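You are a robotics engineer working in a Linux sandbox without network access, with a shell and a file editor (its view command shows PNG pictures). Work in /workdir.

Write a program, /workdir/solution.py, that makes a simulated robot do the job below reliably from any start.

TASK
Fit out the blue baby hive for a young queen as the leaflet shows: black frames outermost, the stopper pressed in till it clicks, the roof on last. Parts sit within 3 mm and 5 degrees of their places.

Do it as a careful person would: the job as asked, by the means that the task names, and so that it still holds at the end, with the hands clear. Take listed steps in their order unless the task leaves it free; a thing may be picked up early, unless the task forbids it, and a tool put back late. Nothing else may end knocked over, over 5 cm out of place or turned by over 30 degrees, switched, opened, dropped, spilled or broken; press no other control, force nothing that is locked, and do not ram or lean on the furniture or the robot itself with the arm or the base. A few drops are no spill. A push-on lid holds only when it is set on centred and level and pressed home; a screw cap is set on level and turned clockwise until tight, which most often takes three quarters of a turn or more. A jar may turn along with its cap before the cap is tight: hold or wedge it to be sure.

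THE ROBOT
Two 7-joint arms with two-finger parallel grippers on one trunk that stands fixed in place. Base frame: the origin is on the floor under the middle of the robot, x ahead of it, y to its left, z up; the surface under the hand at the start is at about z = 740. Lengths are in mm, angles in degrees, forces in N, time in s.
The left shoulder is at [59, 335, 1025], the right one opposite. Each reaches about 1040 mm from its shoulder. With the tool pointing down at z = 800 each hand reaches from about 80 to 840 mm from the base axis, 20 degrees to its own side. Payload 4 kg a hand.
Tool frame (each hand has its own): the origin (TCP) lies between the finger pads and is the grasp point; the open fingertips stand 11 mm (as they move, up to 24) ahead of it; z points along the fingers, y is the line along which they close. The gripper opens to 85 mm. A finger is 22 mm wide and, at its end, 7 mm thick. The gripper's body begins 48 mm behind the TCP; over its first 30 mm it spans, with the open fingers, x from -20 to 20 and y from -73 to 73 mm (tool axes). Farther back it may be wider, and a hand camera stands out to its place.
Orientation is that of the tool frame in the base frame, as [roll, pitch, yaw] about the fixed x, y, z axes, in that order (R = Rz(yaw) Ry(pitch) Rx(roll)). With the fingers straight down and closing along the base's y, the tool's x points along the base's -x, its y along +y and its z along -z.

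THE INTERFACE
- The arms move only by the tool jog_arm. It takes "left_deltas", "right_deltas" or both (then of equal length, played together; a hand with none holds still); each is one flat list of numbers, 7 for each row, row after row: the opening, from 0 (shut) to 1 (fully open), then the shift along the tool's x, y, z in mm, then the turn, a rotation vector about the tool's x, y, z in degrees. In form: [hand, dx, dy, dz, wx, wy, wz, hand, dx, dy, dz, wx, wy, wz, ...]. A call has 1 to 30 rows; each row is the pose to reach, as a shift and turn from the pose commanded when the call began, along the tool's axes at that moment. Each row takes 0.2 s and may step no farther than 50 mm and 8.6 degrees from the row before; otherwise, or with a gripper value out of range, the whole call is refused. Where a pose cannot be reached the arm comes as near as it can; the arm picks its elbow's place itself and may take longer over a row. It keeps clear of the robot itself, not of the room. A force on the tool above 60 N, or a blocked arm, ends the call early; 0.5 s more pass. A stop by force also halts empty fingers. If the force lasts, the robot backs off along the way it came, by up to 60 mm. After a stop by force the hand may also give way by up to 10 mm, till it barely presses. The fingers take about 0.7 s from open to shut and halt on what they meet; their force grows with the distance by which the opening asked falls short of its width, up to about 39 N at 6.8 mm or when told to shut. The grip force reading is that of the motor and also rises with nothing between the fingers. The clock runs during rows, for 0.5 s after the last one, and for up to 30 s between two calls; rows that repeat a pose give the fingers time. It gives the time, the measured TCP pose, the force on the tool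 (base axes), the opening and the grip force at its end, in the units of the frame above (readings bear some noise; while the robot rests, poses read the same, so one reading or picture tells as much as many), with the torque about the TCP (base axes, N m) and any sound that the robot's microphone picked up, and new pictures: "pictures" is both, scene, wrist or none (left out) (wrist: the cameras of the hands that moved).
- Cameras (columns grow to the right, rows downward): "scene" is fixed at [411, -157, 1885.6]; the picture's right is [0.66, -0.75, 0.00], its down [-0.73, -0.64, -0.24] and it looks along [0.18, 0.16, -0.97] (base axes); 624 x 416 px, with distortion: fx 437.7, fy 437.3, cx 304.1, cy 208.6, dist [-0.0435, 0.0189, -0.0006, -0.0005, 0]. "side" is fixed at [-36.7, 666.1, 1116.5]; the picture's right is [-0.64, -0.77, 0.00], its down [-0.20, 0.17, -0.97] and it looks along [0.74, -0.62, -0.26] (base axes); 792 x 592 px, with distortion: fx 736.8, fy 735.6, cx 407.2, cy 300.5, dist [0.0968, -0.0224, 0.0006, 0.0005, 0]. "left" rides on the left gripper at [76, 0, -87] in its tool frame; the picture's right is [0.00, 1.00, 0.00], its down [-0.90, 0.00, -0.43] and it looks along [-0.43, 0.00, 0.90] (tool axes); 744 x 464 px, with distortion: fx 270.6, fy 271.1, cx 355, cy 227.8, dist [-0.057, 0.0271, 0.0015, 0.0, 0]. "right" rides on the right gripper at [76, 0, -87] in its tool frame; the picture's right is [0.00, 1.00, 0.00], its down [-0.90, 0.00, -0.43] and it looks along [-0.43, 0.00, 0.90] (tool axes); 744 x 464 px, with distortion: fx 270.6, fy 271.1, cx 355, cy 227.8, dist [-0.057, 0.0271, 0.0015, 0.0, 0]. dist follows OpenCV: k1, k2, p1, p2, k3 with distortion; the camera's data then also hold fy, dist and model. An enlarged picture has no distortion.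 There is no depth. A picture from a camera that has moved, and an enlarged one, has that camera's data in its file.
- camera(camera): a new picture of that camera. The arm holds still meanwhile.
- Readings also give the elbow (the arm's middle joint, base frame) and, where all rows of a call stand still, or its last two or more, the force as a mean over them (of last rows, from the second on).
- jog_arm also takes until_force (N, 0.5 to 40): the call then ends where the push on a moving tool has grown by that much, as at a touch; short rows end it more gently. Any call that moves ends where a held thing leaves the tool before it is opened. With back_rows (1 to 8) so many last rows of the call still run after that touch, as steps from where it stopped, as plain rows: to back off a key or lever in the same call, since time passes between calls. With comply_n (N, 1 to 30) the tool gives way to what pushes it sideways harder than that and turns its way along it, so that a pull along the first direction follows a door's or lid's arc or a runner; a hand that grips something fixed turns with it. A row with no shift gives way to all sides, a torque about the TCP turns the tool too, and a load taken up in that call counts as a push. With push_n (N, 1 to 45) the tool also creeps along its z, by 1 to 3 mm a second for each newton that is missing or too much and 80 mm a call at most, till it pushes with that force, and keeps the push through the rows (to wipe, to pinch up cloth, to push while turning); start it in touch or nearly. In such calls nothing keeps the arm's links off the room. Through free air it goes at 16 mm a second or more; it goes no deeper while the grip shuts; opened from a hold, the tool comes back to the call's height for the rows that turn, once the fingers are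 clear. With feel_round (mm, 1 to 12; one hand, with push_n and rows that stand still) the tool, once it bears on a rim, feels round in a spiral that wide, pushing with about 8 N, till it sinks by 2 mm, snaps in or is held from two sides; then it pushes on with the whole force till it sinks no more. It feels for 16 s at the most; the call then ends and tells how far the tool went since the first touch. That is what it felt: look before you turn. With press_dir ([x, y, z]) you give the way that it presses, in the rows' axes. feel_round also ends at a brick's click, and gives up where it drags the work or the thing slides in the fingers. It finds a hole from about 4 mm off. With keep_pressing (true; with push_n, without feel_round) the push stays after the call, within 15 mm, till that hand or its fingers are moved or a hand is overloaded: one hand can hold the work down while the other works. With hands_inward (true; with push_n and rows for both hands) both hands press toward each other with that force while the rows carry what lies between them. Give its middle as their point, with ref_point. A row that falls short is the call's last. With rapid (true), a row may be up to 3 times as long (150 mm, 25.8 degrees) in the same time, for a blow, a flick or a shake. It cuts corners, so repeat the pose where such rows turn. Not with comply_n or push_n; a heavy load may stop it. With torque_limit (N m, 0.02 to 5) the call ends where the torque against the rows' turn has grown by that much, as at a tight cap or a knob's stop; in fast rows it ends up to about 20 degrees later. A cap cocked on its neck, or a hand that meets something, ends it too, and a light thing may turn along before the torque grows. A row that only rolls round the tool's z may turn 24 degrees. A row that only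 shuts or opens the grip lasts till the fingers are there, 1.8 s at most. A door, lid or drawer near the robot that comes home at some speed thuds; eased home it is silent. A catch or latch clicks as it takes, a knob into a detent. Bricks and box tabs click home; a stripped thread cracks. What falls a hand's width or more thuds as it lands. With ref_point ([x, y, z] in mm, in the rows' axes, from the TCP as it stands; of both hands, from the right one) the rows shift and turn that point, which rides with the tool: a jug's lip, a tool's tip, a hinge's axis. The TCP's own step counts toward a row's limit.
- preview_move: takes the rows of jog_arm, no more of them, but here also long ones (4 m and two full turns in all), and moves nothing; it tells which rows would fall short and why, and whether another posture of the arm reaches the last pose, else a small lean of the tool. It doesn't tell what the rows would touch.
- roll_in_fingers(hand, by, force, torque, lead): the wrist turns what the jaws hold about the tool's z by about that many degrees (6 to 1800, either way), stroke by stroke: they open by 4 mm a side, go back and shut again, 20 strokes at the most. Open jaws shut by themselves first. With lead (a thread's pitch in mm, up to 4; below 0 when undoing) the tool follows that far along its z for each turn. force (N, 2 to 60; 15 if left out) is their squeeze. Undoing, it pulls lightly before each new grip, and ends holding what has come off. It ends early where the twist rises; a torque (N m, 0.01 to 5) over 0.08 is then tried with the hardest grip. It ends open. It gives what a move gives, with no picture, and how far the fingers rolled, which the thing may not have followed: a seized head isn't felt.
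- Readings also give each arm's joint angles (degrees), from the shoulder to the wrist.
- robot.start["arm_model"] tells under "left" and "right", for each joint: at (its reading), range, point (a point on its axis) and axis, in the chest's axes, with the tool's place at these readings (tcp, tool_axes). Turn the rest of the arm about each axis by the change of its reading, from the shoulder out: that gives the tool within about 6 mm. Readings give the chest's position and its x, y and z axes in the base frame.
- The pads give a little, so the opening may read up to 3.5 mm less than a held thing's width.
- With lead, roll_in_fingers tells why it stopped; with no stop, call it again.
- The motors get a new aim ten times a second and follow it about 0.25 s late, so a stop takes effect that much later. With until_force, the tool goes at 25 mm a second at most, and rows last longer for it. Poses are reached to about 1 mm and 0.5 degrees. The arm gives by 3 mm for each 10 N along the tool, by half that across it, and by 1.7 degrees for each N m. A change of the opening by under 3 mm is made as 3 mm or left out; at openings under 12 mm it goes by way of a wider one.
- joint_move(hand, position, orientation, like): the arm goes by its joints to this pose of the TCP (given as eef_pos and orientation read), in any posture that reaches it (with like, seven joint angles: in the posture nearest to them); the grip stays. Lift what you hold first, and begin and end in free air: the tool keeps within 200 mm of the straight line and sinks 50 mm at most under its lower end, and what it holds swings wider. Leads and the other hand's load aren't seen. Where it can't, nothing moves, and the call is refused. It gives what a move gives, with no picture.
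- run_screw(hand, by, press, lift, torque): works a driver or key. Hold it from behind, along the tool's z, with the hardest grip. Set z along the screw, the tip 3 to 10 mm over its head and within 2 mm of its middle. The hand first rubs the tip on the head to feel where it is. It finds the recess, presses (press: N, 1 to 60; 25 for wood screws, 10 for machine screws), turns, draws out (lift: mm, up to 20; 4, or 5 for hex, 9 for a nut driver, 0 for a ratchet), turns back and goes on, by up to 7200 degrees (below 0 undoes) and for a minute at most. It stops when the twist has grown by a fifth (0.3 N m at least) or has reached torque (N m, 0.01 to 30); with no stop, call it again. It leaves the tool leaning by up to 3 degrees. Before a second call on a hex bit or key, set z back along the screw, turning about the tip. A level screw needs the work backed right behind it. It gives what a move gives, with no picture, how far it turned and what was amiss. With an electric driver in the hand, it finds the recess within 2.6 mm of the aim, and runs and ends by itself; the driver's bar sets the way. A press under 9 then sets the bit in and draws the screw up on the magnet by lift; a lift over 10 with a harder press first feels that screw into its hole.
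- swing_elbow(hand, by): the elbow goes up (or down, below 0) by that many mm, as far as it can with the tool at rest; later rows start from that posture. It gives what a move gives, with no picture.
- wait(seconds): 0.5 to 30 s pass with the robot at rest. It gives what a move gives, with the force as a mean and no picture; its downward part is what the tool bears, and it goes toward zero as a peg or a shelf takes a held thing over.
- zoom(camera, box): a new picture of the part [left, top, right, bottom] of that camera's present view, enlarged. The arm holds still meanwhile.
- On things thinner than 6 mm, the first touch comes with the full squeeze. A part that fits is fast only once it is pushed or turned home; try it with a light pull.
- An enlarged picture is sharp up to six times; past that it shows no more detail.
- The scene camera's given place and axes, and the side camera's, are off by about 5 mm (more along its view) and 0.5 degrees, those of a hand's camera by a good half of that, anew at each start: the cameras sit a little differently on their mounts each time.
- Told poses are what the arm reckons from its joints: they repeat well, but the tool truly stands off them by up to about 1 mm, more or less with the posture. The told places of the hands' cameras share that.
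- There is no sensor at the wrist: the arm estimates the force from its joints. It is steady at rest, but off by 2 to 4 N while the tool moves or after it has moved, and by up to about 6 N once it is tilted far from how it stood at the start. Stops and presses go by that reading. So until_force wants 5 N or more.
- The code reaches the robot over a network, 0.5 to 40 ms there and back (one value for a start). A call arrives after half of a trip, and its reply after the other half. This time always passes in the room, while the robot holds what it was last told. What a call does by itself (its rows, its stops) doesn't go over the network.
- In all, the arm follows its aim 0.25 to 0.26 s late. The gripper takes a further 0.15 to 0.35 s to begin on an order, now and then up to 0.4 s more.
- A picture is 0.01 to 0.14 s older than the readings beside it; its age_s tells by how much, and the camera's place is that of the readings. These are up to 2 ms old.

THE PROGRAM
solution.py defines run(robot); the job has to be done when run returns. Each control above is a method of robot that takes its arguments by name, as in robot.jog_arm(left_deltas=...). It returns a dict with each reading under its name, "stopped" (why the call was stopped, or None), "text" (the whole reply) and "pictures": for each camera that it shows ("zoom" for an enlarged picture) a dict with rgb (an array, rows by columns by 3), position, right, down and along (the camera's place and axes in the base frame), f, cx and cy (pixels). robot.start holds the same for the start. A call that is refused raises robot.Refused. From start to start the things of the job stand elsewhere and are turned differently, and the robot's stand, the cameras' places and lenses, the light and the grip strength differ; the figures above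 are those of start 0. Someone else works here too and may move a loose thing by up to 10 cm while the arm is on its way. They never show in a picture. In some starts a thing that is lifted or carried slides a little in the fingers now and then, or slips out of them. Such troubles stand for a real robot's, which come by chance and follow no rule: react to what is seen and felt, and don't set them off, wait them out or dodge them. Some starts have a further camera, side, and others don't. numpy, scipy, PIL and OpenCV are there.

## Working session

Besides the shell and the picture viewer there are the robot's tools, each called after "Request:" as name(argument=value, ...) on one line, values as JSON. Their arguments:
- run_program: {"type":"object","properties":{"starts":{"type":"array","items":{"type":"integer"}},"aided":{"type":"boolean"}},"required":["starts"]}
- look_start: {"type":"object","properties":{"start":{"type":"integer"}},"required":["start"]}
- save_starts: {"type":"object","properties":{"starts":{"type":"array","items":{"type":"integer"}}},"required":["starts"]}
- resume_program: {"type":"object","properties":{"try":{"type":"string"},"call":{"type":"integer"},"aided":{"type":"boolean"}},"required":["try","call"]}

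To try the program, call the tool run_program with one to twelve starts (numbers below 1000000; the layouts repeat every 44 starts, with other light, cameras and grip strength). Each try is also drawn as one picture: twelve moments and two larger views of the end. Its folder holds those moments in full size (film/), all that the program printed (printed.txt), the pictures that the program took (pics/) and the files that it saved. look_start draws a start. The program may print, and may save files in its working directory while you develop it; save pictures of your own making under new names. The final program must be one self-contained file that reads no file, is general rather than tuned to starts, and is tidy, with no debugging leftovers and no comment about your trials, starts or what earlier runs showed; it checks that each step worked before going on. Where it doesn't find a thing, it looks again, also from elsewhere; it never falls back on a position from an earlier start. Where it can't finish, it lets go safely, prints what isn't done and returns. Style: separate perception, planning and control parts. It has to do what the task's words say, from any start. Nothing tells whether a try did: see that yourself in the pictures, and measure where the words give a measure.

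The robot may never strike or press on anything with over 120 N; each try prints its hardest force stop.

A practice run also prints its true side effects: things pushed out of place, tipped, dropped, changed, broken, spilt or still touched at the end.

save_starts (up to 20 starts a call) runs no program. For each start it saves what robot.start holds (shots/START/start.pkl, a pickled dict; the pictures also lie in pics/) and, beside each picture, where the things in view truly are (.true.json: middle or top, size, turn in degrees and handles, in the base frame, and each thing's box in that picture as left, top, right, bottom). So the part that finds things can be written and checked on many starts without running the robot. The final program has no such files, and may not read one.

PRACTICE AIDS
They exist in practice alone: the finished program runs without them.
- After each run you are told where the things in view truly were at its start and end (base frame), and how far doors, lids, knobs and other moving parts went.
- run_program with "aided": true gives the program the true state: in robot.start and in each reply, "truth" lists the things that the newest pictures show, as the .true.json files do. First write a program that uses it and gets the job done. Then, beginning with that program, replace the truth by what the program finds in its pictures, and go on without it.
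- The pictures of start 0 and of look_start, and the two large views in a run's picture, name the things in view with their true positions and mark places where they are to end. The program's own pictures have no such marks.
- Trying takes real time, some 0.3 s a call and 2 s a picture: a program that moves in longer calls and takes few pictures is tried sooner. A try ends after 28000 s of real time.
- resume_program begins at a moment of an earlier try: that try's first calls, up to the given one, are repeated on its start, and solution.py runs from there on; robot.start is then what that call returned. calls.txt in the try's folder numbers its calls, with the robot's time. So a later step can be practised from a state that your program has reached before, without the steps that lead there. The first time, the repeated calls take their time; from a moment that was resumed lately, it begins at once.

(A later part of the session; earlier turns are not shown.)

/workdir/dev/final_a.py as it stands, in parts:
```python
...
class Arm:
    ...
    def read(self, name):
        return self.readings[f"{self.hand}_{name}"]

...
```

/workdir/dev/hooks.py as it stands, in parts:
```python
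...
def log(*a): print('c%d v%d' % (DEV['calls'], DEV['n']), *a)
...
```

View /workdir/m.png

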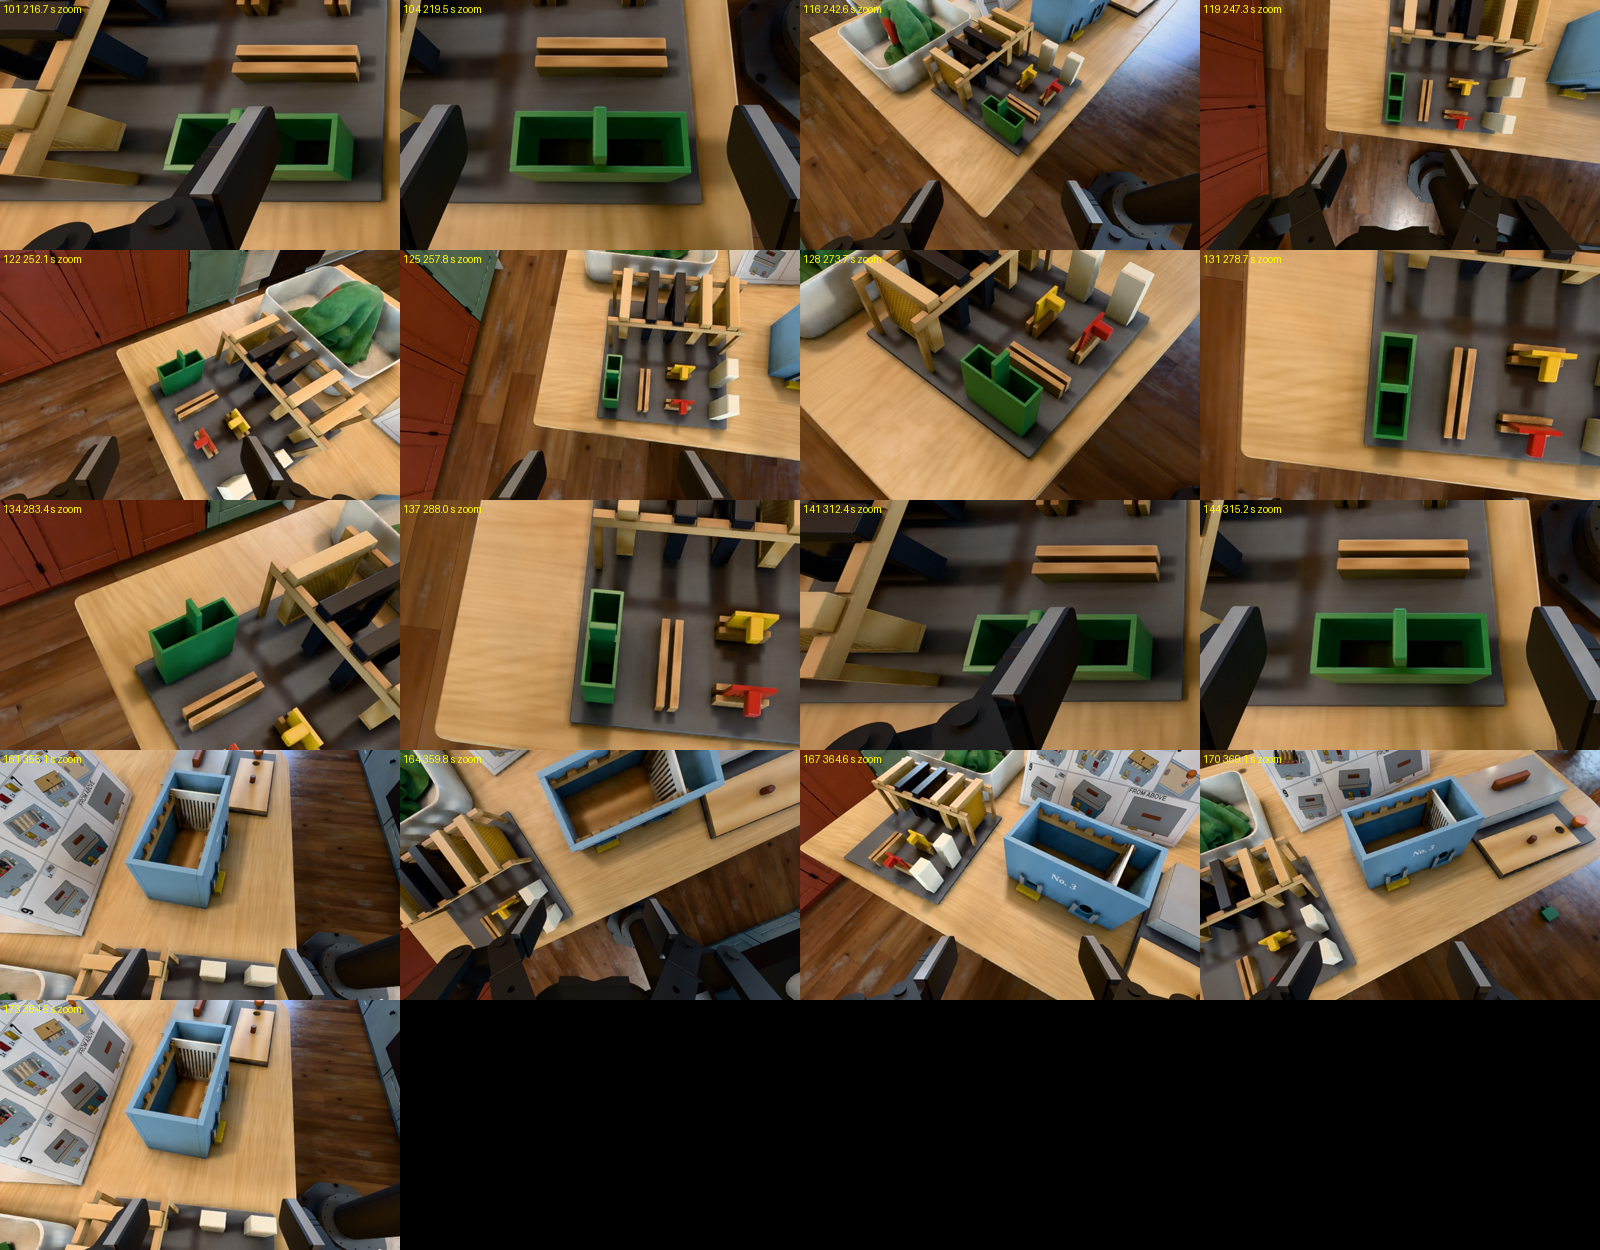

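```bash
cd /workdir; cat dev/trace.py; cat dev/goon.py; cat dev/build.py; for d in runs/038_*; do echo $d $(grep -c joint_move $d/calls.txt) $(wc -l < $d/calls.txt) $(tail -1 $d/calls.txt); done; ls runs/037_start140; head -60 runs/037_start140/printed.txt
```

```text
def E_(e): return '%.2f/%.2f/%d' % (e.edges, e.colour, e.length)
def wrapm(cls, name, after=None, before=None):
    f = getattr(cls, name)
    def g(s, *a, **k):
        if before: before(s, *a, **k)
        r = f(s, *a, **k)
        if after: after(r, s, *a, **k)
        return r
    setattr(cls, name, g)
def rel(step): return to_twist(inv(step.target()) @ step.part.pose)
def a_confirm(r, s, views, thing, *a): mark(views); log('confirm', thing.name, r, P(thing.pose), E_(evidence(views[-1:], thing, s.known())))
def a_search(r, s, views, thing, *a): mark(views); log('search', thing.name, r and P(thing.pose), r and E_(evidence(views, thing, s.known())))
def a_track(r, s, views, thing, *a, **k):
    mark(views); log('track', thing.name, r, [E_(evidence([v], thing, s.known())) for v in views], P(thing.pose) if thing is s.hive else '')
wrapm(Scene, 'confirm', a_confirm); wrapm(Scene, 'search', a_search); wrapm(Scene, 'track', a_track)
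wrapm(Job, 'sense', lambda r, s, step, *a: log('  sense', step.part.name, rel(step), 'bias', to_twist(inv(s.scene.hive.pose) @ s.worker.partner.bias @ s.scene.hive.pose), 'hold', P(inv(s.worker.hold))))
def relm(step):
    if step.part.pose is None: return None
    m = shift(*step.part.shape.centre); return to_twist(inv(step.target() @ m) @ step.part.pose @ m)
wrapm(Job, 'inspect', lambda r, s, step: (mark([v for _, v in DEV['views'][-3:]]), log('inspect', step.part.name, r, relm(step)), (r and step.within((2.3, 4))) or print('! inspect', r, step.part.name, relm(step))))
wrapm(Job, 'lower', before=lambda s, step, drop: log('lower', step.part.name, drop))
wrapm(Job, 'press_home', lambda r, s, step: log('pressed', r))
wrapm(Job, 'take_stock', before=lambda s, arm, *a: s.hive_origin is not None and print('! stock again c%d' % DEV['calls'], arm.hand))
wrapm(Job, 'find_hive_again', before=lambda s, arm: print('! hive again c%d' % DEV['calls'], arm.hand))
_trouble = Trouble.__init__
def _note_trouble(s, *a): _trouble(s, *a); print('! c%d' % DEV['calls'], *a)
Trouble.__init__ = _note_trouble
def truth_log(s):
    for t in DEV.get('last_truth') or []: print('   T', t['name'], t['centre'], t['yaw'], t['tilt'])
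wrapm(Job, 'calibrate', lambda r, s, arm: log('mount', arm.hand, to_twist(arm.mount), P(s.scene.hive.pose)))
def save_state(s, step=None):
    sc = s.scene; allt = [sc.hive, sc.board, *sc.inner_parts, *sc.top_parts]
    st = dict(poses=[None if t.pose is None else t.pose.tolist() for t in allt], seats=[(allt.index(p), allt.index(b), r.tolist()) for p, (b, r) in sc.seats.items()], done=[s.steps.index(x) for x in s.done], origin=s.hive_origin.tolist(), seen=[(allt.index(t), p.pose.tolist()) for t, p in sc.last_seen.items()], pal={shape_name(k): {str(c): np.concatenate(b)[::2].tolist() for c, b in v.items()} for k, v in sc.palettes.items()}, arms=[(a.mount.tolist(), a.aim.tolist(), a.opening, a.camera.tolist(), a.bias.tolist()) for a in (s.left, s.right)], start={k: v for k, v in DEV['start'].items() if k in ('arm_model',)}, lens={h: {k: (np.asarray(v).tolist()) for k, v in DEV['start']['pictures'][h].items() if k != 'rgb'} for h in ('left', 'right')})
    open('state_%d.txt' % DEV['calls'], 'w').write(repr(st))
wrapm(Job, 'fit_part', before=lambda s, step: (log('======', step.part.name), save_state(s)))
wrapm(Job, '__init__', lambda r, s, robot: DEV.update(job=s, start=robot.start))
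_plan = plan_hive_pose
def plan_hive_pose(scene, *a):
    r = _plan(scene, *a); log('hive plan', P(scene.hive.pose), '->', P(r)); return r
def a_hunt(r, s, views, part, *a):
    for t, e in r[:4]: log('  hunt', part.name, P(t.pose), t.middle(), E_(e))
    if r:
        old = part.pose; part.pose = r[0][0].pose; mark(views); part.pose = old
def b_hunt(s, views, part, low, high, hints=()):
    with open('hunts.pkl', 'ab') as f: pickle.dump(dict(views=[v.n for v in views], name=part.name, shape=shape_name(part.shape), low=low, high=high, hints=list(hints), others=[(t.name, shape_name(t.shape), t.pose.copy()) for t in s.others(part)], pal={str(c): np.concatenate(b) for c, b in s.palettes[part.shape].items()}, truth=[t for t in DEV.get('last_truth') or []]), f)
wrapm(Scene, 'hunt', a_hunt, b_hunt)
def a_locate(r, s, part):
    names = {'black frame': 'foundation frame', 'stopper': 'feed hole stopper', 'roof': 'hive roof'}
    T = [t for c, t in DEV['truth'].get(names.get(part.name, part.name), []) if c >= DEV['calls'] - 8]
    t = min(T, key=lambda t: np.linalg.norm(t['centre'] - part.middle())) if T else None
    print('! located c%d v%d' % (DEV['calls'], DEV['n']), part.name, part.middle().round(), 'lean %.0f' % lean_of(part.pose), t and ('err %.1f tilt %s' % (np.linalg.norm(t['centre'] - part.middle()), t['tilt'])))
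wrapm(Job, 'locate', a_locate, lambda s, part: s.hive_origin is not None and save_state(s))
def G_(s, p): return p and '%s %s w%.1f ax%d cost %.1f skew%d open%.0f' % ('L' if p.chain is DEV['job'].left.chain else 'R', 'own' if p.grip in s.step.grips else 'any', p.grip.width, abs(p.grip.tool[:3, 1]).argmax(), p.grip.cost, p.skew, p.opening)
def a_pick(r, s, around):
    if DEV.get('whatif') or s.step not in DEV['job'].steps: return log('bare plan', bool(r))
    height = around.height
    log('plan', s.part.name, G_(s, r), r and P(r.tool(s.part.pose)), r and (r.entry[:3, 3], r.exit[:3, 3]), 'cpu %.1f' % (time.process_time() - DEV['t1']))
    if not r or r.skew or r.grip not in s.step.grips or r.chain is not s.chains[0]:
        print('! plan', G_(s, r))
        with open('plans.pkl', 'ab') as f: pickle.dump(dict(call=DEV['calls'], n=DEV['n'], step=DEV['job'].steps.index(s.step), things=snapshot(), part=s.part.pose, target=s.step.base.pose, height=height, failed=s.failed, table=DEV['job'].scene.table.pose), f)
wrapm(Fetching, 'pick', a_pick, lambda *a: DEV.update(t1=time.process_time()))
wrapm(Job, 'meet', lambda r, s, pick: log('meet', r, 'hold moved', to_twist(inv(s.worker.grip.tool) @ inv(s.worker.hold))), lambda s, pick: print('! meet c%d v%d' % (DEV['calls'], DEV['n']), 'w%.1f ax%d' % (pick.grip.width, abs(pick.grip.tool[:3, 1]).argmax())))
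wrapm(Scene, 'find_table_edge', lambda r, s, views, spot: log('table', r, P(s.table.pose), E_(evidence(views, s.table, s.known()))))
wrapm(Scene, 'confirm_fallen', lambda r, s, views, part: (mark(views), log('confirm_fallen', part.name, r, P(part.pose))))
wrapm(Job, 'take_up', lambda r, s, arm, part, pick: r or print('! take_up failed c%d' % DEV['calls']))
_plan_drag = plan_drag
def plan_drag(f, scene):
    t = time.process_time(); c, r = _plan_drag(f, scene); print('! drag c%d' % DEV['calls'], '%.0f' % c, r and ('L' if r.chain is DEV['job'].left.chain else 'R', P(r.tool), r.way.round()), '%.0fs' % (time.process_time() - t)); return c, r
_plan_room = plan_room
def plan_room(f, scene):
    t = time.process_time(); c, r = _plan_room(f, scene); print('! room %.0f' % c, r is not None and (r - scene.hive.pose)[:2, 3].round(), '%.0fs' % (time.process_time() - t)); return c, r
_cost_after = cost_after
def cost_after(*a):
    DEV['whatif'] = True; r = _cost_after(*a); DEV['whatif'] = False; return r
_run = run
def run(robot): dev_run(robot, _run)
wrapm(Arm, 'move', lambda r, s, *t, **k: s.load and log('   res', s.load.name, r, (s.pose @ s.hold - t[-1] @ s.hold)[:3, 3], Rotation.from_matrix(s.pose[:3, :3] @ t[-1][:3, :3].T).as_rotvec(degrees=True)))
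_pfp = plan_feeder_pose
def plan_feeder_pose(step, blocks):
    r = _pfp(step, blocks)
    m = [(apply(inv(step.target() @ p), t.middle()) - t.shape.centre)[:2].round(1) for t, p in [(step.part, np.eye(4))] + [(e.part, e.place) for e in blocks]]
    print('!' if r is not None or DEV.get('slid') else 'c%d' % DEV['calls'], 'feeder', *m, r is not None and 'slide'); DEV['slid'] = r is not None; return r
_fit_part = Job.fit_part
def fit_part(s, step):
    try:
        _fit_part(s, step)
        if step in DEV.get('dropped', ()): print('! RECOVERED', step.part.name)
    except Trouble as t:
        print('! SKIPPING', step.part.name)
        s.withdraw(); s.robot.camera(camera='scene')
        s.done.append(step)
        if step.part.pose is None: step.part.pose = shift(z=-1000)
        for o in s.open_steps():
            if o.base is step.part: s.done.append(o)
            if o.part.pose is None: s.done.append(o); o.part.pose = shift(z=-1000)
Job.fit_part = lambda s, step: step in s.done or fit_part(s, step)
"""python3 dev/build.py [extra.py ...] [RUN:CALL ...] : concatenates src + dev hooks into solution.py; 'final' for no hooks"""
import sys,glob
src=''.join(open(f).read() for f in sorted(glob.glob('/workdir/src/[a-z]_*.py')))
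states=[]
if sys.argv[1:]!=['final']:
    for f in ['hooks.py']+sys.argv[1:]:
        if ':' in f:
            run,call=f.split(':'); d=sorted(glob.glob('/workdir/runs/'+run+'*'))[-1]
            states.append('(%s, %s)'%(call,open(f'{d}/state_{call}.txt').read()))
        else: src+='\n\n'+open('/workdir/dev/'+f).read()
if states: src+='\n\nSTATES = ['+',\n'.join(states)+']\n'+open('/workdir/dev/resume.py').read()
open('/workdir/solution.py','w').write(src)
compile(src,'solution.py','exec'); print(len(src.splitlines()),'lines')
runs/038_start20 10 586 586 939.9 s jog_arm
runs/038_start21 7 543 543 882.3 s jog_arm
runs/038_start22 6 578 578 941.3 s jog_arm
runs/038_start23 7 568 568 936.1 s jog_arm
runs/038_start24 11 628 628 1055.2 s jog_arm
runs/038_start25 7 576 576 931.0 s jog_arm
runs/038_start26 12 693 693 1176.8 s jog_arm
runs/038_start27 7 531 531 865.4 s jog_arm
runs/038_start28 10 578 578 941.9 s jog_arm
runs/038_start29 9 635 635 1023.9 s jog_arm
runs/038_start30 7 547 547 868.8 s jog_arm
runs/038_start31 12 291 291 706.2 s jog_arm
calls.txt
film
film.png
hunts.pkl
log.txt
pics
printed.txt
solution.py
state_138.txt
state_196.txt
state_234.txt
state_264.txt
state_294.txt
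state_325.txt
state_358.txt
state_388.txt
state_422.txt
state_435.txt
state_504.txt
state_556.txt
state_606.txt
state_61.txt
state_99.txt
views.pkl
! feeder [-0.9 -0.4] [-2.2  0. ] slide
! feeder [0.8 0.9] [-0.8  0.9] False
! c434 the vent slide slipped out of the fingers
! located c463 v136 vent slide [567. 272. 774.] lean 5 err 1.4 tilt 4
Done: the hive is fitted out.
```

```bash
cd /workdir; cat src/f_scene.py
```

```text
class Scene:
    """The things of the job, and which of them rest on which."""

    def __init__(self):
        self.hive = Thing("hive", HIVE)
        self.board = Thing("comb board", COMB_BOARD)
        self.table = Thing("table", TABLE, shift(z=TABLE_Z))
        self.excluder = Thing("queen excluder", EXCLUDER, symmetry=180)
        self.feeder = Thing("feeder", FEEDER, symmetry=180)
        self.fondants = [Thing("fondant block", FONDANT, symmetry=180, reversible=True)
                         for _ in range(2)]
        self.black_frames = [Thing("black frame", BLACK_FRAME, symmetry=180) for _ in range(2)]
        self.comb_frames = [Thing("comb frame", COMB_FRAME, symmetry=180) for _ in range(3)]
        self.entrance = Thing("entrance slide", ENTRANCE_SLIDE)
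        self.vent = Thing("vent slide", VENT_SLIDE)
        self.cover = Thing("inner cover", COVER)
        self.stopper = Thing("stopper", STOPPER, symmetry=1e-3)
        self.roof = Thing("roof", ROOF, symmetry=180)
        self.inner_parts = [*self.black_frames, *self.comb_frames, self.excluder, self.feeder,
                            *self.fondants, self.entrance, self.vent]
        self.top_parts = [self.roof, self.cover, self.stopper]
        self.seats = {}
        self.last_seen = {}
        self.palettes = defaultdict(lambda: defaultdict(list))

    def known(self):
        things = [self.hive, self.board, *self.inner_parts, *self.top_parts]
        return [thing for thing in things if thing.pose is not None]

    def lose(self, thing):
        """Forgets a thing's pose, but not where to look for it."""
        if thing.pose is not None:
            self.last_seen[thing] = thing.at(thing.pose)
        self.seats.pop(thing, None)
        thing.pose = None

    def skyline(self, held):
        """The height above which a hand meets nothing; a lost part may lie on top of all others."""
        tops = [thing.box()[:, 2].max() for thing in self.known() if thing not in held]
        lost = any(thing.pose is None for thing in self.last_seen if thing is not self.board)
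        return max(tops + [TABLE_Z + RIM_Z]) + (100 if lost else 25)

    def learn(self, views, thing):
        """Notes the colours that a thing has in this light."""
        for colour, rgb, _ in face_colours(views, thing, self.known()):
            self.palettes[thing.shape][colour].append(colour_bins(rgb))

    def seat(self, part, base):
        self.seats[part] = base, inv(base.pose) @ part.pose

    def follow(self):
        """Takes the things that rest on others along with them."""
        for part, (base, relative) in self.seats.items():
            part.pose = base.pose @ relative

    def riders(self, base):
        direct = [part for part, (under, _) in self.seats.items() if under is base]
        return direct + [rider for part in direct for rider in self.riders(part)]

    def in_hive(self, part):
        return (abs(apply(inv(self.hive.pose), part.middle())[:2]) < HIVE.high[:2]).all()

    def holders(self, thing):
        """The poses in which the comb board's holders would keep a thing."""
        if self.board.pose is None:
            return []
        return [self.board.pose @ shift(*place) for place in HOLDERS.get(thing.shape, ())]

    def others(self, thing):
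        """All known things but this one and those that rest on it."""
        left_out = [thing] + self.riders(thing)
        return [other for other in self.known() if other not in left_out]

    def search(self, views, thing, region, spread=STANDING):
        """Looks for a thing that stands anywhere in a region; tells whether it was found."""
        others = self.others(thing)
        found = best_match(views, thing, self.holders(thing), others, spread)
        if found is None:
            heights = (0.0,) if thing in (self.hive, self.board) else (BOARD_THICKNESS, 0.0)
            spots = [spot for view in views for spot in candidates(
                view, thing.shape, shift(z=TABLE_Z + heights[0]), region, max(thing.symmetry, 1), 4)]
            flips = (0, 180) if thing.symmetry == 360 else (0,)
            guesses = [spot @ upright(0, 0, height - heights[0], flip)
                       for spot in spots for height in heights for flip in flips]
            found = best_match(views, thing, guesses, others, spread)
        if found is not None:
            thing.pose = found
            self.follow()
            self.learn(views, thing)
        return found is not None

    def find_table_edge(self, views, spot):
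        """Fits the table's front edge near a spot; tells whether it was found."""
        guesses = [shift(spot[0] + offset, spot[1], TABLE_Z) for offset in range(-80, 81, 20)]
        found = best_match(views, self.table, guesses, self.known(), TABLE_EDGE)
        if found is not None:
            self.table.pose = found
        return found is not None

    def landing(self, falling):
        """The pose at which a thing that falls straight down first meets something."""
        while headroom(falling, self.known()) > 3:
            falling = falling.at(shift(z=-3) @ falling.pose)
        return falling.pose

    def hunt(self, views, part, low, high, hints):
        """Poses in which a part may lie within a box, with their evidence, the best first."""
        others = self.others(part)
        hunt = Hunt(views, part, others, self.palettes[part.shape])

        def rated(guesses):
            for guess in guesses:
                trial = part.at(guess)
                proof = fit_loosely(views, trial, others)
                sunk = np.clip(-1.5 - headroom(trial, others), 0, 8)
                merit = hunt.rate(trial) + 3 * proof.edges + 0.3 * np.log1p(proof.length) - 0.05 * sunk
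                trial.pose = resting(trial, others)
                if trial.middle()[0] < FARTHEST_X + 5 and not overlaps(trial, others):
                    yield -merit - 0.03 * trial.pose[2, 2], trial, proof

        ranking = sorted(rated([*hints, *hunt.guesses(low, high, hints)]), key=itemgetter(0))
        if ranking:
            ranking += rated(hunt.look_alikes(ranking[0][1]))
        return [(trial, proof) for _, trial, proof in sorted(ranking, key=itemgetter(0))]

    def confirm(self, views, thing, spread=STANDING):
        """Fits a thing near its known pose; tells whether the last view shows it there."""
        known = thing.pose
        fit(views, thing, self.known(), spread)
        seen = evidence(views[-1:], thing, self.known()).confirms
        if seen:
            self.learn(views[-1:], thing)
        else:
            thing.pose = known
        self.follow()
        return seen

    def confirm_fallen(self, views, part):
        """Fits a fallen part near its known pose; tells whether the views show it there."""
        trial, others = part.at(part.pose), self.others(part)
        seen = fit_loosely(views, trial, others).proves
        if seen:
            part.pose = resting(trial, others)
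        return seen

    def track(self, views, thing, *spreads, least=0.0):
        """Fits a thing near its known pose, which stays if the views don't bear out a new one."""
        trial = thing.at(thing.pose)
        proof = fit(views, trial, [other for other in self.known() if other is not thing], *spreads)
        if not proof.confirms or proof.score < least:
            return False
        thing.pose = trial.pose
        if thing in self.seats:
            self.seat(thing, self.seats[thing][0])
        self.follow()
        return True

    def remeasure(self, views, base):
        """Fits a seated part that another may have jolted; by its edges, as it may stand in deep shade."""
        trial = base.at(base.pose)
        if fit(views, trial, [other for other in self.known() if other is not base], SEATED, JOLTED).edges > 0.5:
            base.pose = trial.pose
            self.seat(base, self.hive)
            self.follow()

    def settle(self, views, part, place, heights):
        """Fits a part in its place or, if it clearly stands higher, there; tells if it was seen."""
        others, seated = self.others(part), part.at(place)
        proof = fit(views, seated, others, SEATED)
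        found = best_match(views, part, [shift(z=height) @ place for height in heights], others, SETTLED)
        rival = 0.0 if found is None else evidence(views, part.at(found), others).edges
        if proof.confirms and proof.edges > rival - 0.07:
            found = seated.pose
        if found is not None:
            part.pose = found
        return found is not None

    def register(self, own, watching):
        """Finds the hive in a watching view and, if they show it well, in the working hand's own.

        The two arms reckon a little differently. Returns what takes the watcher's reckoning
        into the worker's, or None if the hive isn't seen.
        """
        if not self.track([watching], self.hive, NUDGED, SHOVED):
            return None
        watched = self.hive.pose
        if evidence(own, self.hive, self.known()).length > 900:
            self.track(own, self.hive, (1.5, 1.5, 1.5, 0.15, 0.15, 0.3), least=0.45)
        return self.hive.pose @ inv(watched)
```

```bash
cd /workdir; cat src/g_plan.py
```

```text
# ======================================================================
# Planning
# ======================================================================

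SHORTEST_STRETCH, LONGEST_STRETCH, FULL_STRETCH = 320.0, 715.0, 730.0
FULL_OPENING = 85.3
LIKED_POSTURE = (-45.0, 40.0, -70.0, 110.0, 85.0, 45.0, -75.0)
JOINT_MARGINS = np.array([13.0, 13.0, 13.0, 2.0, 13.0, 13.0, 13.0])
TRUNK_FRONT, TRUNK_TOP = 215.0, 815.0
EASY_LEAN = 65.0
HAND_ROOMS = (5.0, 3.0)
OVERHANG_DEPTH = 20.0
SAFE_MISS = 2.1
NO_PICK = 1000.0


def tool_turn(heading, tilt):
    """A tool with its camera on top, the fingers leaning towards the heading by the tilt."""
    return turn("z", heading) @ turn("y", -tilt) @ turn("x", 180)


class Chain:
    """The kinematics of one arm."""

    def __init__(self, model, chest):
        self.rest, self.limits = np.array(model["at"]), np.array(model["range"])
        self.points = apply(chest, model["point"])
        self.axes = unit(np.array(model["axis"])) @ chest[:3, :3].T
        self.tool = chest @ pose(nearest_rotation(np.transpose(model["tool_axes"])), model["tcp"])
        self.shoulder, self.wrist = self.points[1], apply(inv(self.tool), self.points[5])

    def stretch(self, tool):
        """Distance from shoulder to wrist at a pose of the tool."""
        return np.linalg.norm(apply(tool, self.wrist) - self.shoulder)

    def drawn_in(self, tool):
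        """A pose moved level towards the shoulder, as far as it lies out of reach."""
        x, y, z = apply(tool, self.wrist) - self.shoulder
        excess = max(0.0, np.hypot(x, y) - np.sqrt(max(FULL_STRETCH ** 2 - z ** 2, 1.0)))
        return shift(*(-excess * unit(np.array([x, y])))) @ tool

    def forward(self, angles):
        turns = Rotation.from_rotvec(self.axes * (angles - self.rest)[:, None], degrees=True)
        link, points, axes = np.eye(4), [], []
        for rotation, point, axis in zip(turns.as_matrix(), self.points, self.axes):
            points.append(apply(link, point))
            axes.append(link[:3, :3] @ axis)
            link = link @ pose(rotation, point - rotation @ point)
        return link @ self.tool, np.array(points), np.array(axes)

    def solve(self, target):
        """Joint angles for a pose of the tool, near the liked ones and clear of their limits."""
        angles = np.array(LIKED_POSTURE)
        for count in range(80):
            tool, points, axes = self.forward(angles)
            error = np.r_[(target[:3, 3] - tool[:3, 3]) / 300,
                          Rotation.from_matrix(target[:3, :3] @ tool[:3, :3].T).as_rotvec()]
            jacobian = np.r_[np.cross(axes, tool[:3, 3] - points).T / 300, axes.T]
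            inverse = jacobian.T @ np.linalg.inv(jacobian @ jacobian.T + 1e-3 * np.eye(6))
            step = np.degrees(inverse @ error)
            if count < 60:
                step += 0.3 * (np.eye(7) - inverse @ jacobian) @ (LIKED_POSTURE - angles)
            step *= min(1.0, 15 / max(abs(step).max(), 1e-9))
            angles = np.clip(angles + step, self.limits[:, 0] + JOINT_MARGINS, self.limits[:, 1] - JOINT_MARGINS)
        return angles

    def reaches(self, target):
        x, _, z = apply(target, self.wrist)
        return (x > TRUNK_FRONT or z > TRUNK_TOP) and max(gap(self.forward(self.solve(target))[0], target)) < 2


@dataclass(frozen=True, eq=False)
class Grip:
    """A way to hold a part: the tool's pose in it, its width there, and how poor the hold is.

    A soft part must not be squeezed.
    """
    tool: np.ndarray
    width: float
    cost: float = 0.0
    soft: bool = False

    @property
    def approach_opening(self):
        return min(self.width + 14, FULL_OPENING)

    @property
    def release_opening(self):
        return max(self.width + 5, 13)

    @property
    def closings(self):
        """The openings to ask for, one after another, till the jaws hold."""
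        return self.width - np.arange(0.9, 4.5, 0.3) if self.soft else [0.0]

    def centred(self, hold):
        """A part's pose in the tool, squared up and centred as the jaws do it."""
        pinch = apply(self.tool, (0, 0, finger_reach(self.width) - 5))
        level = Rotation.from_rotvec(np.cross(hold[:3, :3] @ self.tool[:3, 1], (0, 1, 0))).as_matrix()
        rotation = level @ hold[:3, :3]
        return pose(rotation, apply(hold, pinch) * (1, 0, 1) - rotation @ pinch)

    def play(self, slide, swing):
        """The spread of a held part that may slide between the pads and swing about their line."""
        across = abs(self.tool[:3, 1])
        return np.r_[0.8 * across + slide * (1 - across), swing * across + 0.8 * (1 - across)]

    def twinned(self, twin):
        return replace(self, tool=twin @ self.tool)


def top_grips(corner, width, tilts=(40, 35, 45, 30, 50), heading=90.0, soft=False):
    """Grips from above with the pads' lowest corner at a point, the best tilt first."""
    from_corner = shift(11, 0, -finger_reach(width))
    return [Grip(shift(*corner) @ tool_turn(heading, tilt) @ from_corner, width, 0.5 * rank, soft)
            for rank, tilt in enumerate(tilts)]


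def face_grips(shape, axis, low, high, soft):
    """Grips, from all sides, on the two faces of a shape that lie at these places along an axis."""
    across, plane, width = np.eye(3)[axis], np.delete(np.eye(3), axis, axis=0), high - low
    ranges = [np.arange(first + 0.5, last, 1.5) for first, last in zip(plane @ shape.low, plane @ shape.high)]
    cells = np.array(list(product(*ranges))) @ plane

    def filled(*levels):
        return np.array([shape.distance(cells + level * across) < 0 for level in levels])

    blocked = filled(*(level for out in (0.6, 4, 8, 12) for level in (low - out, high + out))).any(0)
    faces, blocked = cells[filled(low + 0.3, high - 0.3).all(0) & ~blocked], cells[blocked]
    middle = (low + high) / 2 * across
    for angle in np.radians(np.arange(0, 360, 15) if len(faces) else []):
        ahead = (np.cos(angle), np.sin(angle)) @ plane
        rotation = np.c_[np.cross(across, ahead), across, ahead]
        (xs, _, zs), (blocked_xs, _, blocked_zs) = (faces @ rotation).T, (blocked @ rotation).T
        best = {}
        for x, depth in product(np.arange(xs.min() - 7, xs.max() + 7, 1.0), (10, 20)):
            under = abs(xs - x) < 11
            tip = min(zs[under].min(initial=1e3) + depth,
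                      blocked_zs[abs(blocked_xs - x) < 12.8].min(initial=1e3) - 2)
            under &= zs < tip
            if under.sum() < 16:
                continue
            lever = np.linalg.norm(faces[under].mean(0) + middle - shape.centre)
            cost = 600 / under.sum() + 0.1 * lever + 0.8 * abs(xs[under].mean() - x)
            key = round(x / 12), depth
            best[key] = min(best.get(key, (np.inf,)), (cost, x, tip))
        for (cost, x, tip), roll in product(set(best.values()), (0, 180)):
            tool = pose(rotation, middle) @ shift(x, 0, tip - finger_reach(width)) @ turn("z", roll)
            yield Grip(tool, width, cost, soft)


@lru_cache(maxsize=None)
def any_grips(shape, soft):
    """Grips on all pairs of opposite faces that fit between the jaws, the best first."""
    bodies = [solid.corners for solid in shape.solids] + [shape.corners]
    spans = {(axis, corners[:, axis].min(), corners[:, axis].max())
             for corners in bodies for axis in range(3) if np.ptp(corners[:, axis]) <= 72}
    grips = [grip for span in sorted(spans) for grip in face_grips(shape, *span, soft)]
    return sorted(grips, key=lambda grip: grip.cost)


@dataclass(eq=False)
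class Step:
    """One line of the leaflet, with the grips that can set the part in its place.

    Gates are offsets from the place at which the part is aligned on its way there.
    """
    part: Thing
    grips: list
    base: Thing
    place: np.ndarray
    gates: tuple

    def target(self, offset=(0.0, 0.0, 0.0)):
        return self.base.pose @ shift(*offset) @ self.place

    def within(self, tolerance):
        """Whether the part's middle is within so many mm and degrees of its place."""
        middle = shift(*self.part.shape.centre)
        return any(np.less(gap(self.target() @ middle, self.part.pose @ twin @ middle), tolerance).all()
                   for twin in self.part.twins())


def leaflet(scene):
    """The steps of the job, in their order."""
    def over(*heights):
        return tuple((0.0, 0.0, height) for height in heights)

    hive, black = scene.hive, scene.black_frames
    steps = [Step(scene.excluder, top_grips((0, 0, 80), 4), hive, shift(74.2, 0, 10), over(130, 111)),
             Step(scene.feeder, top_grips((-4, 0, 84), 6, (40, 45, 35, 50), 0), hive,
                  shift(99.5, 0, 10), ((-3, 0, 130), (-3, 0, 111), (-0.5, 0, 56)))]
    steps += [Step(fondant, top_grips((0, 0, 60), 21, soft=True), scene.feeder, shift(0, 22 * side, 3),
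                   ((-1, 3 * side, 127), (0, side, 73)))
              for fondant, side in zip(scene.fondants, (1, -1))]
    steps += [Step(frame, top_grips((0, 0, 74), 18), hive, shift(x, 0, 21.8), over(118, 24))
              for frame, x in zip([black[0], *scene.comb_frames, black[1]], NOTCH_X)]
    steps += [Step(slide, top_grips((0, -23, 37), 12, (40, 35, 45, 30, 50, 60)), hive,
                   shift(x, -65.4, 12), ((0, -12, 128), (0, -4, 41), (0, 0, 34)))
              for slide, x in zip((scene.entrance, scene.vent), both(GUIDE_X))]
    return steps + [
        Step(scene.cover, top_grips((0, 0, 7.5), 16, (35, 30, 40, 25, 45)), hive,
             shift(z=106.8), over(34, 14)),
        Step(scene.stopper, top_grips((0, 0, 8), 32, (30, 25, 35, 40, 45)), scene.cover,
             upright(FEED_HOLE_X, 0, 0.6, 35), over(34, 12)),
        Step(scene.roof, top_grips((0, 0, 41.5), 18, (10, 20, 30, 40, 50, 60), 180), hive,
             shift(z=103), over(37, 18))]


def plan_feeder_pose(step, blocks):
    """Where to slide the feeder for it and its blocks to lie nearest to their places; None if no need."""
    places = [(step.part, np.eye(4))] + [(each.part, each.place) for each in blocks]
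    misses = np.array([apply(inv(step.target() @ place), part.middle()) - part.shape.centre
                       for part, place in places])
    goal = step.target((misses[0, 0] - (misses[:, 0].min() + misses[:, 0].max()) / 2, 0, 0))
    if np.linalg.norm(misses[:, :2], axis=1).max() > SAFE_MISS and gap(step.part.pose, goal)[0] > 0.5:
        return goal
    return None


def gripper_at(tool, opening):
    return Thing("gripper", gripper_shape(round(opening)), tool)


def raised(chain, tool, carried, height):
    """The pose over a tool's at which the things that move with it are above a height."""
    return chain.drawn_in(shift(z=max(0.0, height - min(map(lowest, carried)))) @ tool)


def release_height(tool, openings, obstacles, margin=1.2):
    """By how much a tool has to stay above a pose for its fingers to clear the obstacles."""
    for height in np.arange(0.0, 70.0):
        grippers = [gripper_at(shift(z=height) @ tool, opening) for opening in openings]
        if all(clearance(gripper, obstacles) >= margin for gripper in grippers):
            return height
    return 70.0


def strain(chain, tools, spare=0.0):
    """By how many mm the worst of some poses lies outside an arm's easy reach."""
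    stretches = [chain.stretch(tool) for tool in tools]
    return max(0.0, spare + max(max(stretches) - LONGEST_STRETCH, SHORTEST_STRETCH - min(stretches)))


def easiest_grip(chain, grips, poses, obstacles):
    """The first grip that is clear at the first of a part's poses and reaches them all."""
    def cost(grip):
        tools = [part_pose @ grip.tool for part_pose in poses]
        room = clearance(gripper_at(tools[0], grip.approach_opening), obstacles)
        return strain(chain, tools) + 20 * max(0.0, 2.0 - room)

    return min(grips, key=cost)


def wall_grip(scene, chain, side, goal):
    """A grip by which an arm can slide the hive by the end wall on its side; None if there is no room."""
    hive = scene.hive
    obstacles = [thing for thing in scene.known() if thing is not hive]
    grips = top_grips((-121.0 * side, 0, 98), 10) + top_grips((-121.0 * side, 0, 108.5), 10, (15, 25, 35, 45))
    grip = easiest_grip(chain, grips, [hive.pose, goal], obstacles)
    return grip if clearance(gripper_at(hive.pose @ grip.tool, grip.approach_opening), obstacles) > 0 else None


def near_origin(hive, origin):
    return bool(gap(hive.pose, origin)[0] < 45)


def plan_hive_pose(scene, steps, chains, origin):
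    """The pose nearest to the hive's present one at which the arms reach all places.

    It stays near the hive's origin, clear of the other things and no farther back than it was.
    """
    hive, demands = scene.hive, []
    places = {step.part: step.place for step in leaflet(scene)}
    for step, chain in zip(steps, chains):
        place = places.get(step.base, np.eye(4)) @ shift(*step.gates[0]) @ step.place
        tools = [grip.tool for grip in step.grips]
        demands.append((chain, np.array([apply(place @ tool, chain.wrist) for tool in tools]),
                        np.array([chain.stretch(step.part.pose @ tool) for tool in tools])))

    def cost(trial):
        needs = [np.maximum(np.linalg.norm(apply(trial, wrists) - chain.shoulder, axis=1), picks).min()
                 for chain, wrists, picks in demands]
        distance, angle = gap(hive.pose, trial)
        return sum(max(0.0, need - LONGEST_STRETCH) for need in needs) + 0.03 * distance + 0.08 * angle

    fixed = [other for other in scene.others(hive) if clearance(hive, [other]) > -3]
    grasps = [gripper_at(step.part.pose @ step.grips[0].tool, step.grips[0].approach_opening)
              for step in steps]
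    spaces = [(things, min(room, clearance(hive, things))) for things, room in ((fixed, 15), (grasps, 8))]
    back = max(hive.at(origin).box()[:, 0].max(), hive.box()[:, 0].max()) + 3
    offsets = [(x, y) for x, y in product(range(-40, 41, 8), repeat=2) if np.hypot(x, y) <= 40]
    trials = [shift(x, y) @ origin @ turn("z", yaw) for x, y in offsets for yaw in range(-21, 22, 3)]
    for trial in sorted([hive.pose] * near_origin(hive, origin) + trials, key=cost):
        moved = hive.at(trial)
        if moved.box()[:, 0].max() <= back and all(clearance(moved, things) >= room - 0.5
                                                   for things, room in spaces):
            return trial
    return hive.pose if near_origin(hive, origin) else origin


def hive_moves(scene):
    """Poses, aside or nearer to the robot, to which the hive can be slid for a while."""
    hive, others = scene.hive, scene.others(scene.hive)
    room = min(clearance(hive, others) - 1, 8)

    def clear(ahead, aside):
        halfway, moved = (hive.at(shift(share * ahead, share * aside) @ hive.pose) for share in (0.5, 1))
        on_table = apply(inv(scene.table.pose), moved.box())[:, 0].min() > 0
        return on_table and min(clearance(halfway, others), clearance(moved, others)) > room

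    for aside in (0, -30, 30):
        aheads = [ahead for ahead in range(0, -111, -10) if np.hypot(ahead, aside) > 25 and clear(ahead, aside)]
        for ahead in sorted({*aheads[::5], *aheads[-1:]}):
            yield shift(ahead, aside) @ hive.pose
```

```bash
cd /workdir; cat dev/hooks.py; for d in runs/037_start*; do echo $d; python3 - $d <<'E'
import sys,re
d=sys.argv[1]
jm=[int(l.split()[0]) for l in open(d+'/calls.txt') if 'joint_move' in l]
L=open(d+'/log.txt').read().splitlines()
ev=[]
for l in L:
    m=re.match(r'\s*c?(\d+)',l)
    if m and ('=====' in l or 'lower' in l or ' plan ' in l): ev.append((int(m[1]),l))
for j in jm:
    p=[l for c,l in ev if c<j]
    print('   ',j,p[-1][:70] if p else '')
E
done 2>&1 | head -120
```

```text
# ---------------- development hooks ----------------
import pickle, time, os, traceback
np.set_printoptions(suppress=True, linewidth=220, precision=2)
DEV = dict(n=0, calls=0, views=[], truth={}, t0=time.process_time())
def P(M): return '[%.1f %.1f %.1f | %.1f %.1f %.1f]' % (*M[:3, 3], *Rotation.from_matrix(M[:3, :3]).as_euler('xyz', degrees=True))
def log(*a): print('c%d v%d' % (DEV['calls'], DEV['n']), *a)
class Spy:
    def __init__(s, r): s.r = r; s.start = r.start; s.Refused = r.Refused
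    def __getattr__(s, name):
        f = getattr(s.r, name)
        def g(**kw):
            r = f(**kw)
            DEV['calls'] += 1
            for t in r.get('truth', []) or []: DEV['truth'].setdefault(t['name'], []).append((DEV['calls'], t))
            DEV['last_truth'] = r.get('truth')
            if name not in ('zoom', 'camera', 'preview_move'):
                h = kw.get('hand') or ('left' if 'left_deltas' in kw else 'right')
                extra = {k: v for k, v in r.items() if not k.startswith(('left_', 'right_', 'chest')) and 'joints allow' not in k and k not in ('text', 't', 'pictures', 'stopped', 'truth')}
                print('   .c%d' % DEV['calls'], name[:5], h[0], 't%.0f' % r['t'], r[h + '_eef_pos'], 'w', r[h + '_gripper_width'], r[h + '_gripper_force'], 'F', r[h + '_ft_force'], 'q', [round(x) for x in r[h + '_joint angles']], {k: v for k, v in kw.items() if k in ('until_force', 'push_n')} or '', r['stopped'] or '', extra or '')
            return r
        return g
_look = Arm.look
def look(s, points=None):
    v = _look(s, points); DEV['n'] += 1; v.n = DEV['n']; v.hand = s.hand
    v.rec = dict(n=v.n, call=DEV['calls'], hand=s.hand, jpg=cv2.imencode('.jpg', v.image.astype(np.uint8), [cv2.IMWRITE_JPEG_QUALITY, 96, cv2.IMWRITE_JPEG_SAMPLING_FACTOR, cv2.IMWRITE_JPEG_SAMPLING_FACTOR_444])[1], told=v.told, pose=v.pose.copy(), f=v.focal, c=v.principal, tools=[(a.pose, a.width) for a in (s, s.partner)], truth=DEV.get('last_truth'), before=snapshot(), after=None)
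    DEV['views'].append((v.rec, v)); flush(4); return v
Arm.look = look
def shape_name(sh): return [k for k, x in globals().items() if x is sh and k.isupper()][0]
def snapshot():
    job = DEV.get('job')
    return [(t.name, shape_name(t.shape), t.pose.copy()) for t in job.scene.known()] if job else []
def mark(views):
    for v in views:
        if hasattr(v, 'rec'): v.rec['after'] = snapshot(); v.rec['pose_after'] = v.pose.copy()
def flush(keep):
    while len(DEV['views']) > keep:
        rec, v = DEV['views'].pop(0)
        with open('views.pkl', 'ab') as f: pickle.dump(rec, f)
def dev_run(robot, main):
    import sys
    out = sys.stdout; sys.stdout = open('log.txt', 'w', buffering=1)
    try: main(Spy(robot))
    except Exception: traceback.print_exc(file=sys.stdout); traceback.print_exc(file=out, limit=-3)
    finally:
        flush(0); log('cpu', time.process_time() - DEV['t0']); sys.stdout.close(); sys.stdout = out
        print(''.join(l for l in open('log.txt') if l.startswith(('!', 'Not done', 'Done')))[-DEV.get('tail', 900):])
runs/037_start132
    1 
    2 
    100 c98 v28 plan feeder L own w6.0 ax1 cost 1.5 skew0 open20 [585.1 430.1 
    136 c134 v39 plan fondant block L own w21.0 ax0 cost 0.0 skew0 open35 [566
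    209 c194 v56 lower fondant block 44.0
    221 c194 v56 lower fondant block 44.0
    463 c461 v139 ====== inner cover
    504 c468 v141 plan inner cover R own w16.0 ax0 cost 0.0 skew0 open30 [586.
    591 c589 v174 plan roof R own w18.0 ax1 cost 1.0 skew0 open32 [750.8 -351.
    602 c589 v174 plan roof R own w18.0 ax1 cost 1.0 skew0 open32 [750.8 -351.
    628 c613 v182 lower roof 0.0
runs/037_start134
    1 
    2 
    85 c83 v25 plan feeder L own w6.0 ax1 cost 1.5 skew0 open20 [593.8 412.7 
    124 c122 v38 plan fondant block L own w21.0 ax0 cost 0.0 skew0 open35 [559
    434 c432 v131 ====== inner cover
    437 c432 v131 ====== inner cover
    547 c534 v160 lower roof 0.0
    550 c534 v160 lower roof 0.0
runs/037_start135
    1 
    2 
    100 c98 v28 plan feeder L own w6.0 ax1 cost 1.5 skew0 open20 [600.6 413.1 
    136 c134 v39 plan fondant block L own w21.0 ax0 cost 0.0 skew0 open35 [568
    184 c169 v47 lower fondant block 43.0
    194 c169 v47 lower fondant block 43.0
    240 c225 v61 lower fondant block 44.0
    251 c225 v61 lower fondant block 44.0
    589 c576 v165 lower roof 0.0
    592 c576 v165 lower roof 0.0
runs/037_start137
    1 
    2 
    63 c61 v17 ====== queen excluder
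    101 c99 v28 plan feeder L own w6.0 ax1 cost 0.0 skew0 open20 [587.6 407.9 
    137 c135 v39 plan fondant block L own w21.0 ax0 cost 1.0 skew0 open35 [569
    186 c171 v49 lower fondant block 42.0
    197 c171 v49 lower fondant block 42.0
    247 c232 v63 lower fondant block 44.0
    258 c232 v63 lower fondant block 44.0
    581 c566 v163 plan roof R own w18.0 ax1 cost 1.0 skew0 open32 [751.0 -367.
    585 c566 v163 plan roof R own w18.0 ax1 cost 1.0 skew0 open32 [751.0 -367.
    610 c608 v173 plan roof R own w18.0 ax1 cost 1.0 skew0 open32 [748.6 -367.
    623 c608 v173 plan roof R own w18.0 ax1 cost 1.0 skew0 open32 [748.6 -367.
    628 c608 v173 plan roof R own w18.0 ax1 cost 1.0 skew0 open32 [748.6 -367.
    651 c636 v181 lower roof 0.0
runs/037_start138
    1 
    2 
    94 c92 v28 plan feeder L own w6.0 ax1 cost 0.0 skew0 open20 [600.5 419.0 
    141 c139 v45 plan fondant block L own w21.0 ax0 cost 0.0 skew0 open35 [575
    550 c535 v167 lower roof 0.0
runs/037_start140
    1 
    2 
    63 c61 v19 ====== queen excluder
    101 c99 v30 plan feeder L own w6.0 ax1 cost 0.0 skew0 open20 [612.6 419.6 
    140 c138 v43 plan fondant block L own w21.0 ax0 cost 0.0 skew0 open35 [561
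    179 c164 v49 lower fondant block 43.0
    190 c164 v49 lower fondant block 43.0
    437 c422 v126 plan vent slide L own w12.0 ax0 cost 1.5 skew0 open26 [550.6
    475 c463 v136 plan vent slide L own w12.0 ax0 cost 1.5 skew0 open26 [550.0
    508 c504 v149 ====== inner cover
    640 c625 v188 lower roof 0.0
runs/037_start141
    1 
    2 
    100 c98 v28 plan feeder L own w6.0 ax1 cost 1.5 skew0 open20 [612.7 414.4 
    142 c140 v43 plan fondant block L own w21.0 ax0 cost 0.0 skew0 open35 [563
    190 c175 v51 lower fondant block 54.0
    200 c175 v51 lower fondant block 54.0
    473 c471 v139 ====== inner cover
    587 c572 v168 lower roof 0.0
runs/037_start143
    1 
    2 
    63 c61 v17 ====== queen excluder
    101 c99 v28 plan feeder L own w6.0 ax1 cost 1.5 skew0 open20 [590.5 416.8 
    137 c135 v39 plan fondant block L own w21.0 ax0 cost 1.0 skew0 open35 [563
    432 c429 v130 ====== inner cover
    435 c429 v130 ====== inner cover
    521 c519 v157 plan roof R own w18.0 ax1 cost 2.0 skew0 open32 [758.0 -344.
    532 c519 v157 plan roof R own w18.0 ax1 cost 2.0 skew0 open32 [758.0 -344.
    555 c540 v163 lower roof 0.0
runs/037_start145
    1 
    2 
    34 
    74 c71 v19 plan queen excluder L own w4.0 ax0 cost 0.0 skew0 open18 [591.
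    106 c104 v28 plan feeder L own w6.0 ax1 cost 0.0 skew0 open20 [598.1 416.6
    180 c165 v45 lower fondant block 42.0
    190 c165 v45 lower fondant block 42.0
    232 c217 v59 lower fondant block 43.0
    242 c217 v59 lower fondant block 43.0
    593 c586 v173 lower roof 0.0
    603 c586 v173 lower roof 0.0
runs/037_start146
    1 
    2 
    63 c61 v19 ====== queen excluder
    101 c99 v30 plan feeder L own w6.0 ax1 cost 0.0 skew0 open20 [585.8 430.4 
    137 c135 v41 plan fondant block L own w21.0 ax0 cost 0.0 skew0 open35 [553
    172 c157 v47 lower fondant block 44.0
    182 c157 v47 lower fondant block 44.0
    447 c444 v133 ====== inner cover
    562 c547 v162 lower roof 0.0
runs/037_start149
    1 
    2 
    125 c123 v33 plan feeder L own w6.0 ax1 cost 0.5 skew0 open20 [605.6 410.8
    161 c159 v44 plan fondant block L own w21.0 ax0 cost 0.0 skew0 open35 [568
    456 c454 v133 ====== inner cover
    538 c536 v156 plan roof R own w18.0 ax1 cost 0.5 skew0 open32 [762.2 -336.
    549 c536 v156 plan roof R own w18.0 ax1 cost 0.5 skew0 open32 [762.2 -336.
    572 c557 v162 lower roof 0.0
runs/037_start151
    1 
    2 
```

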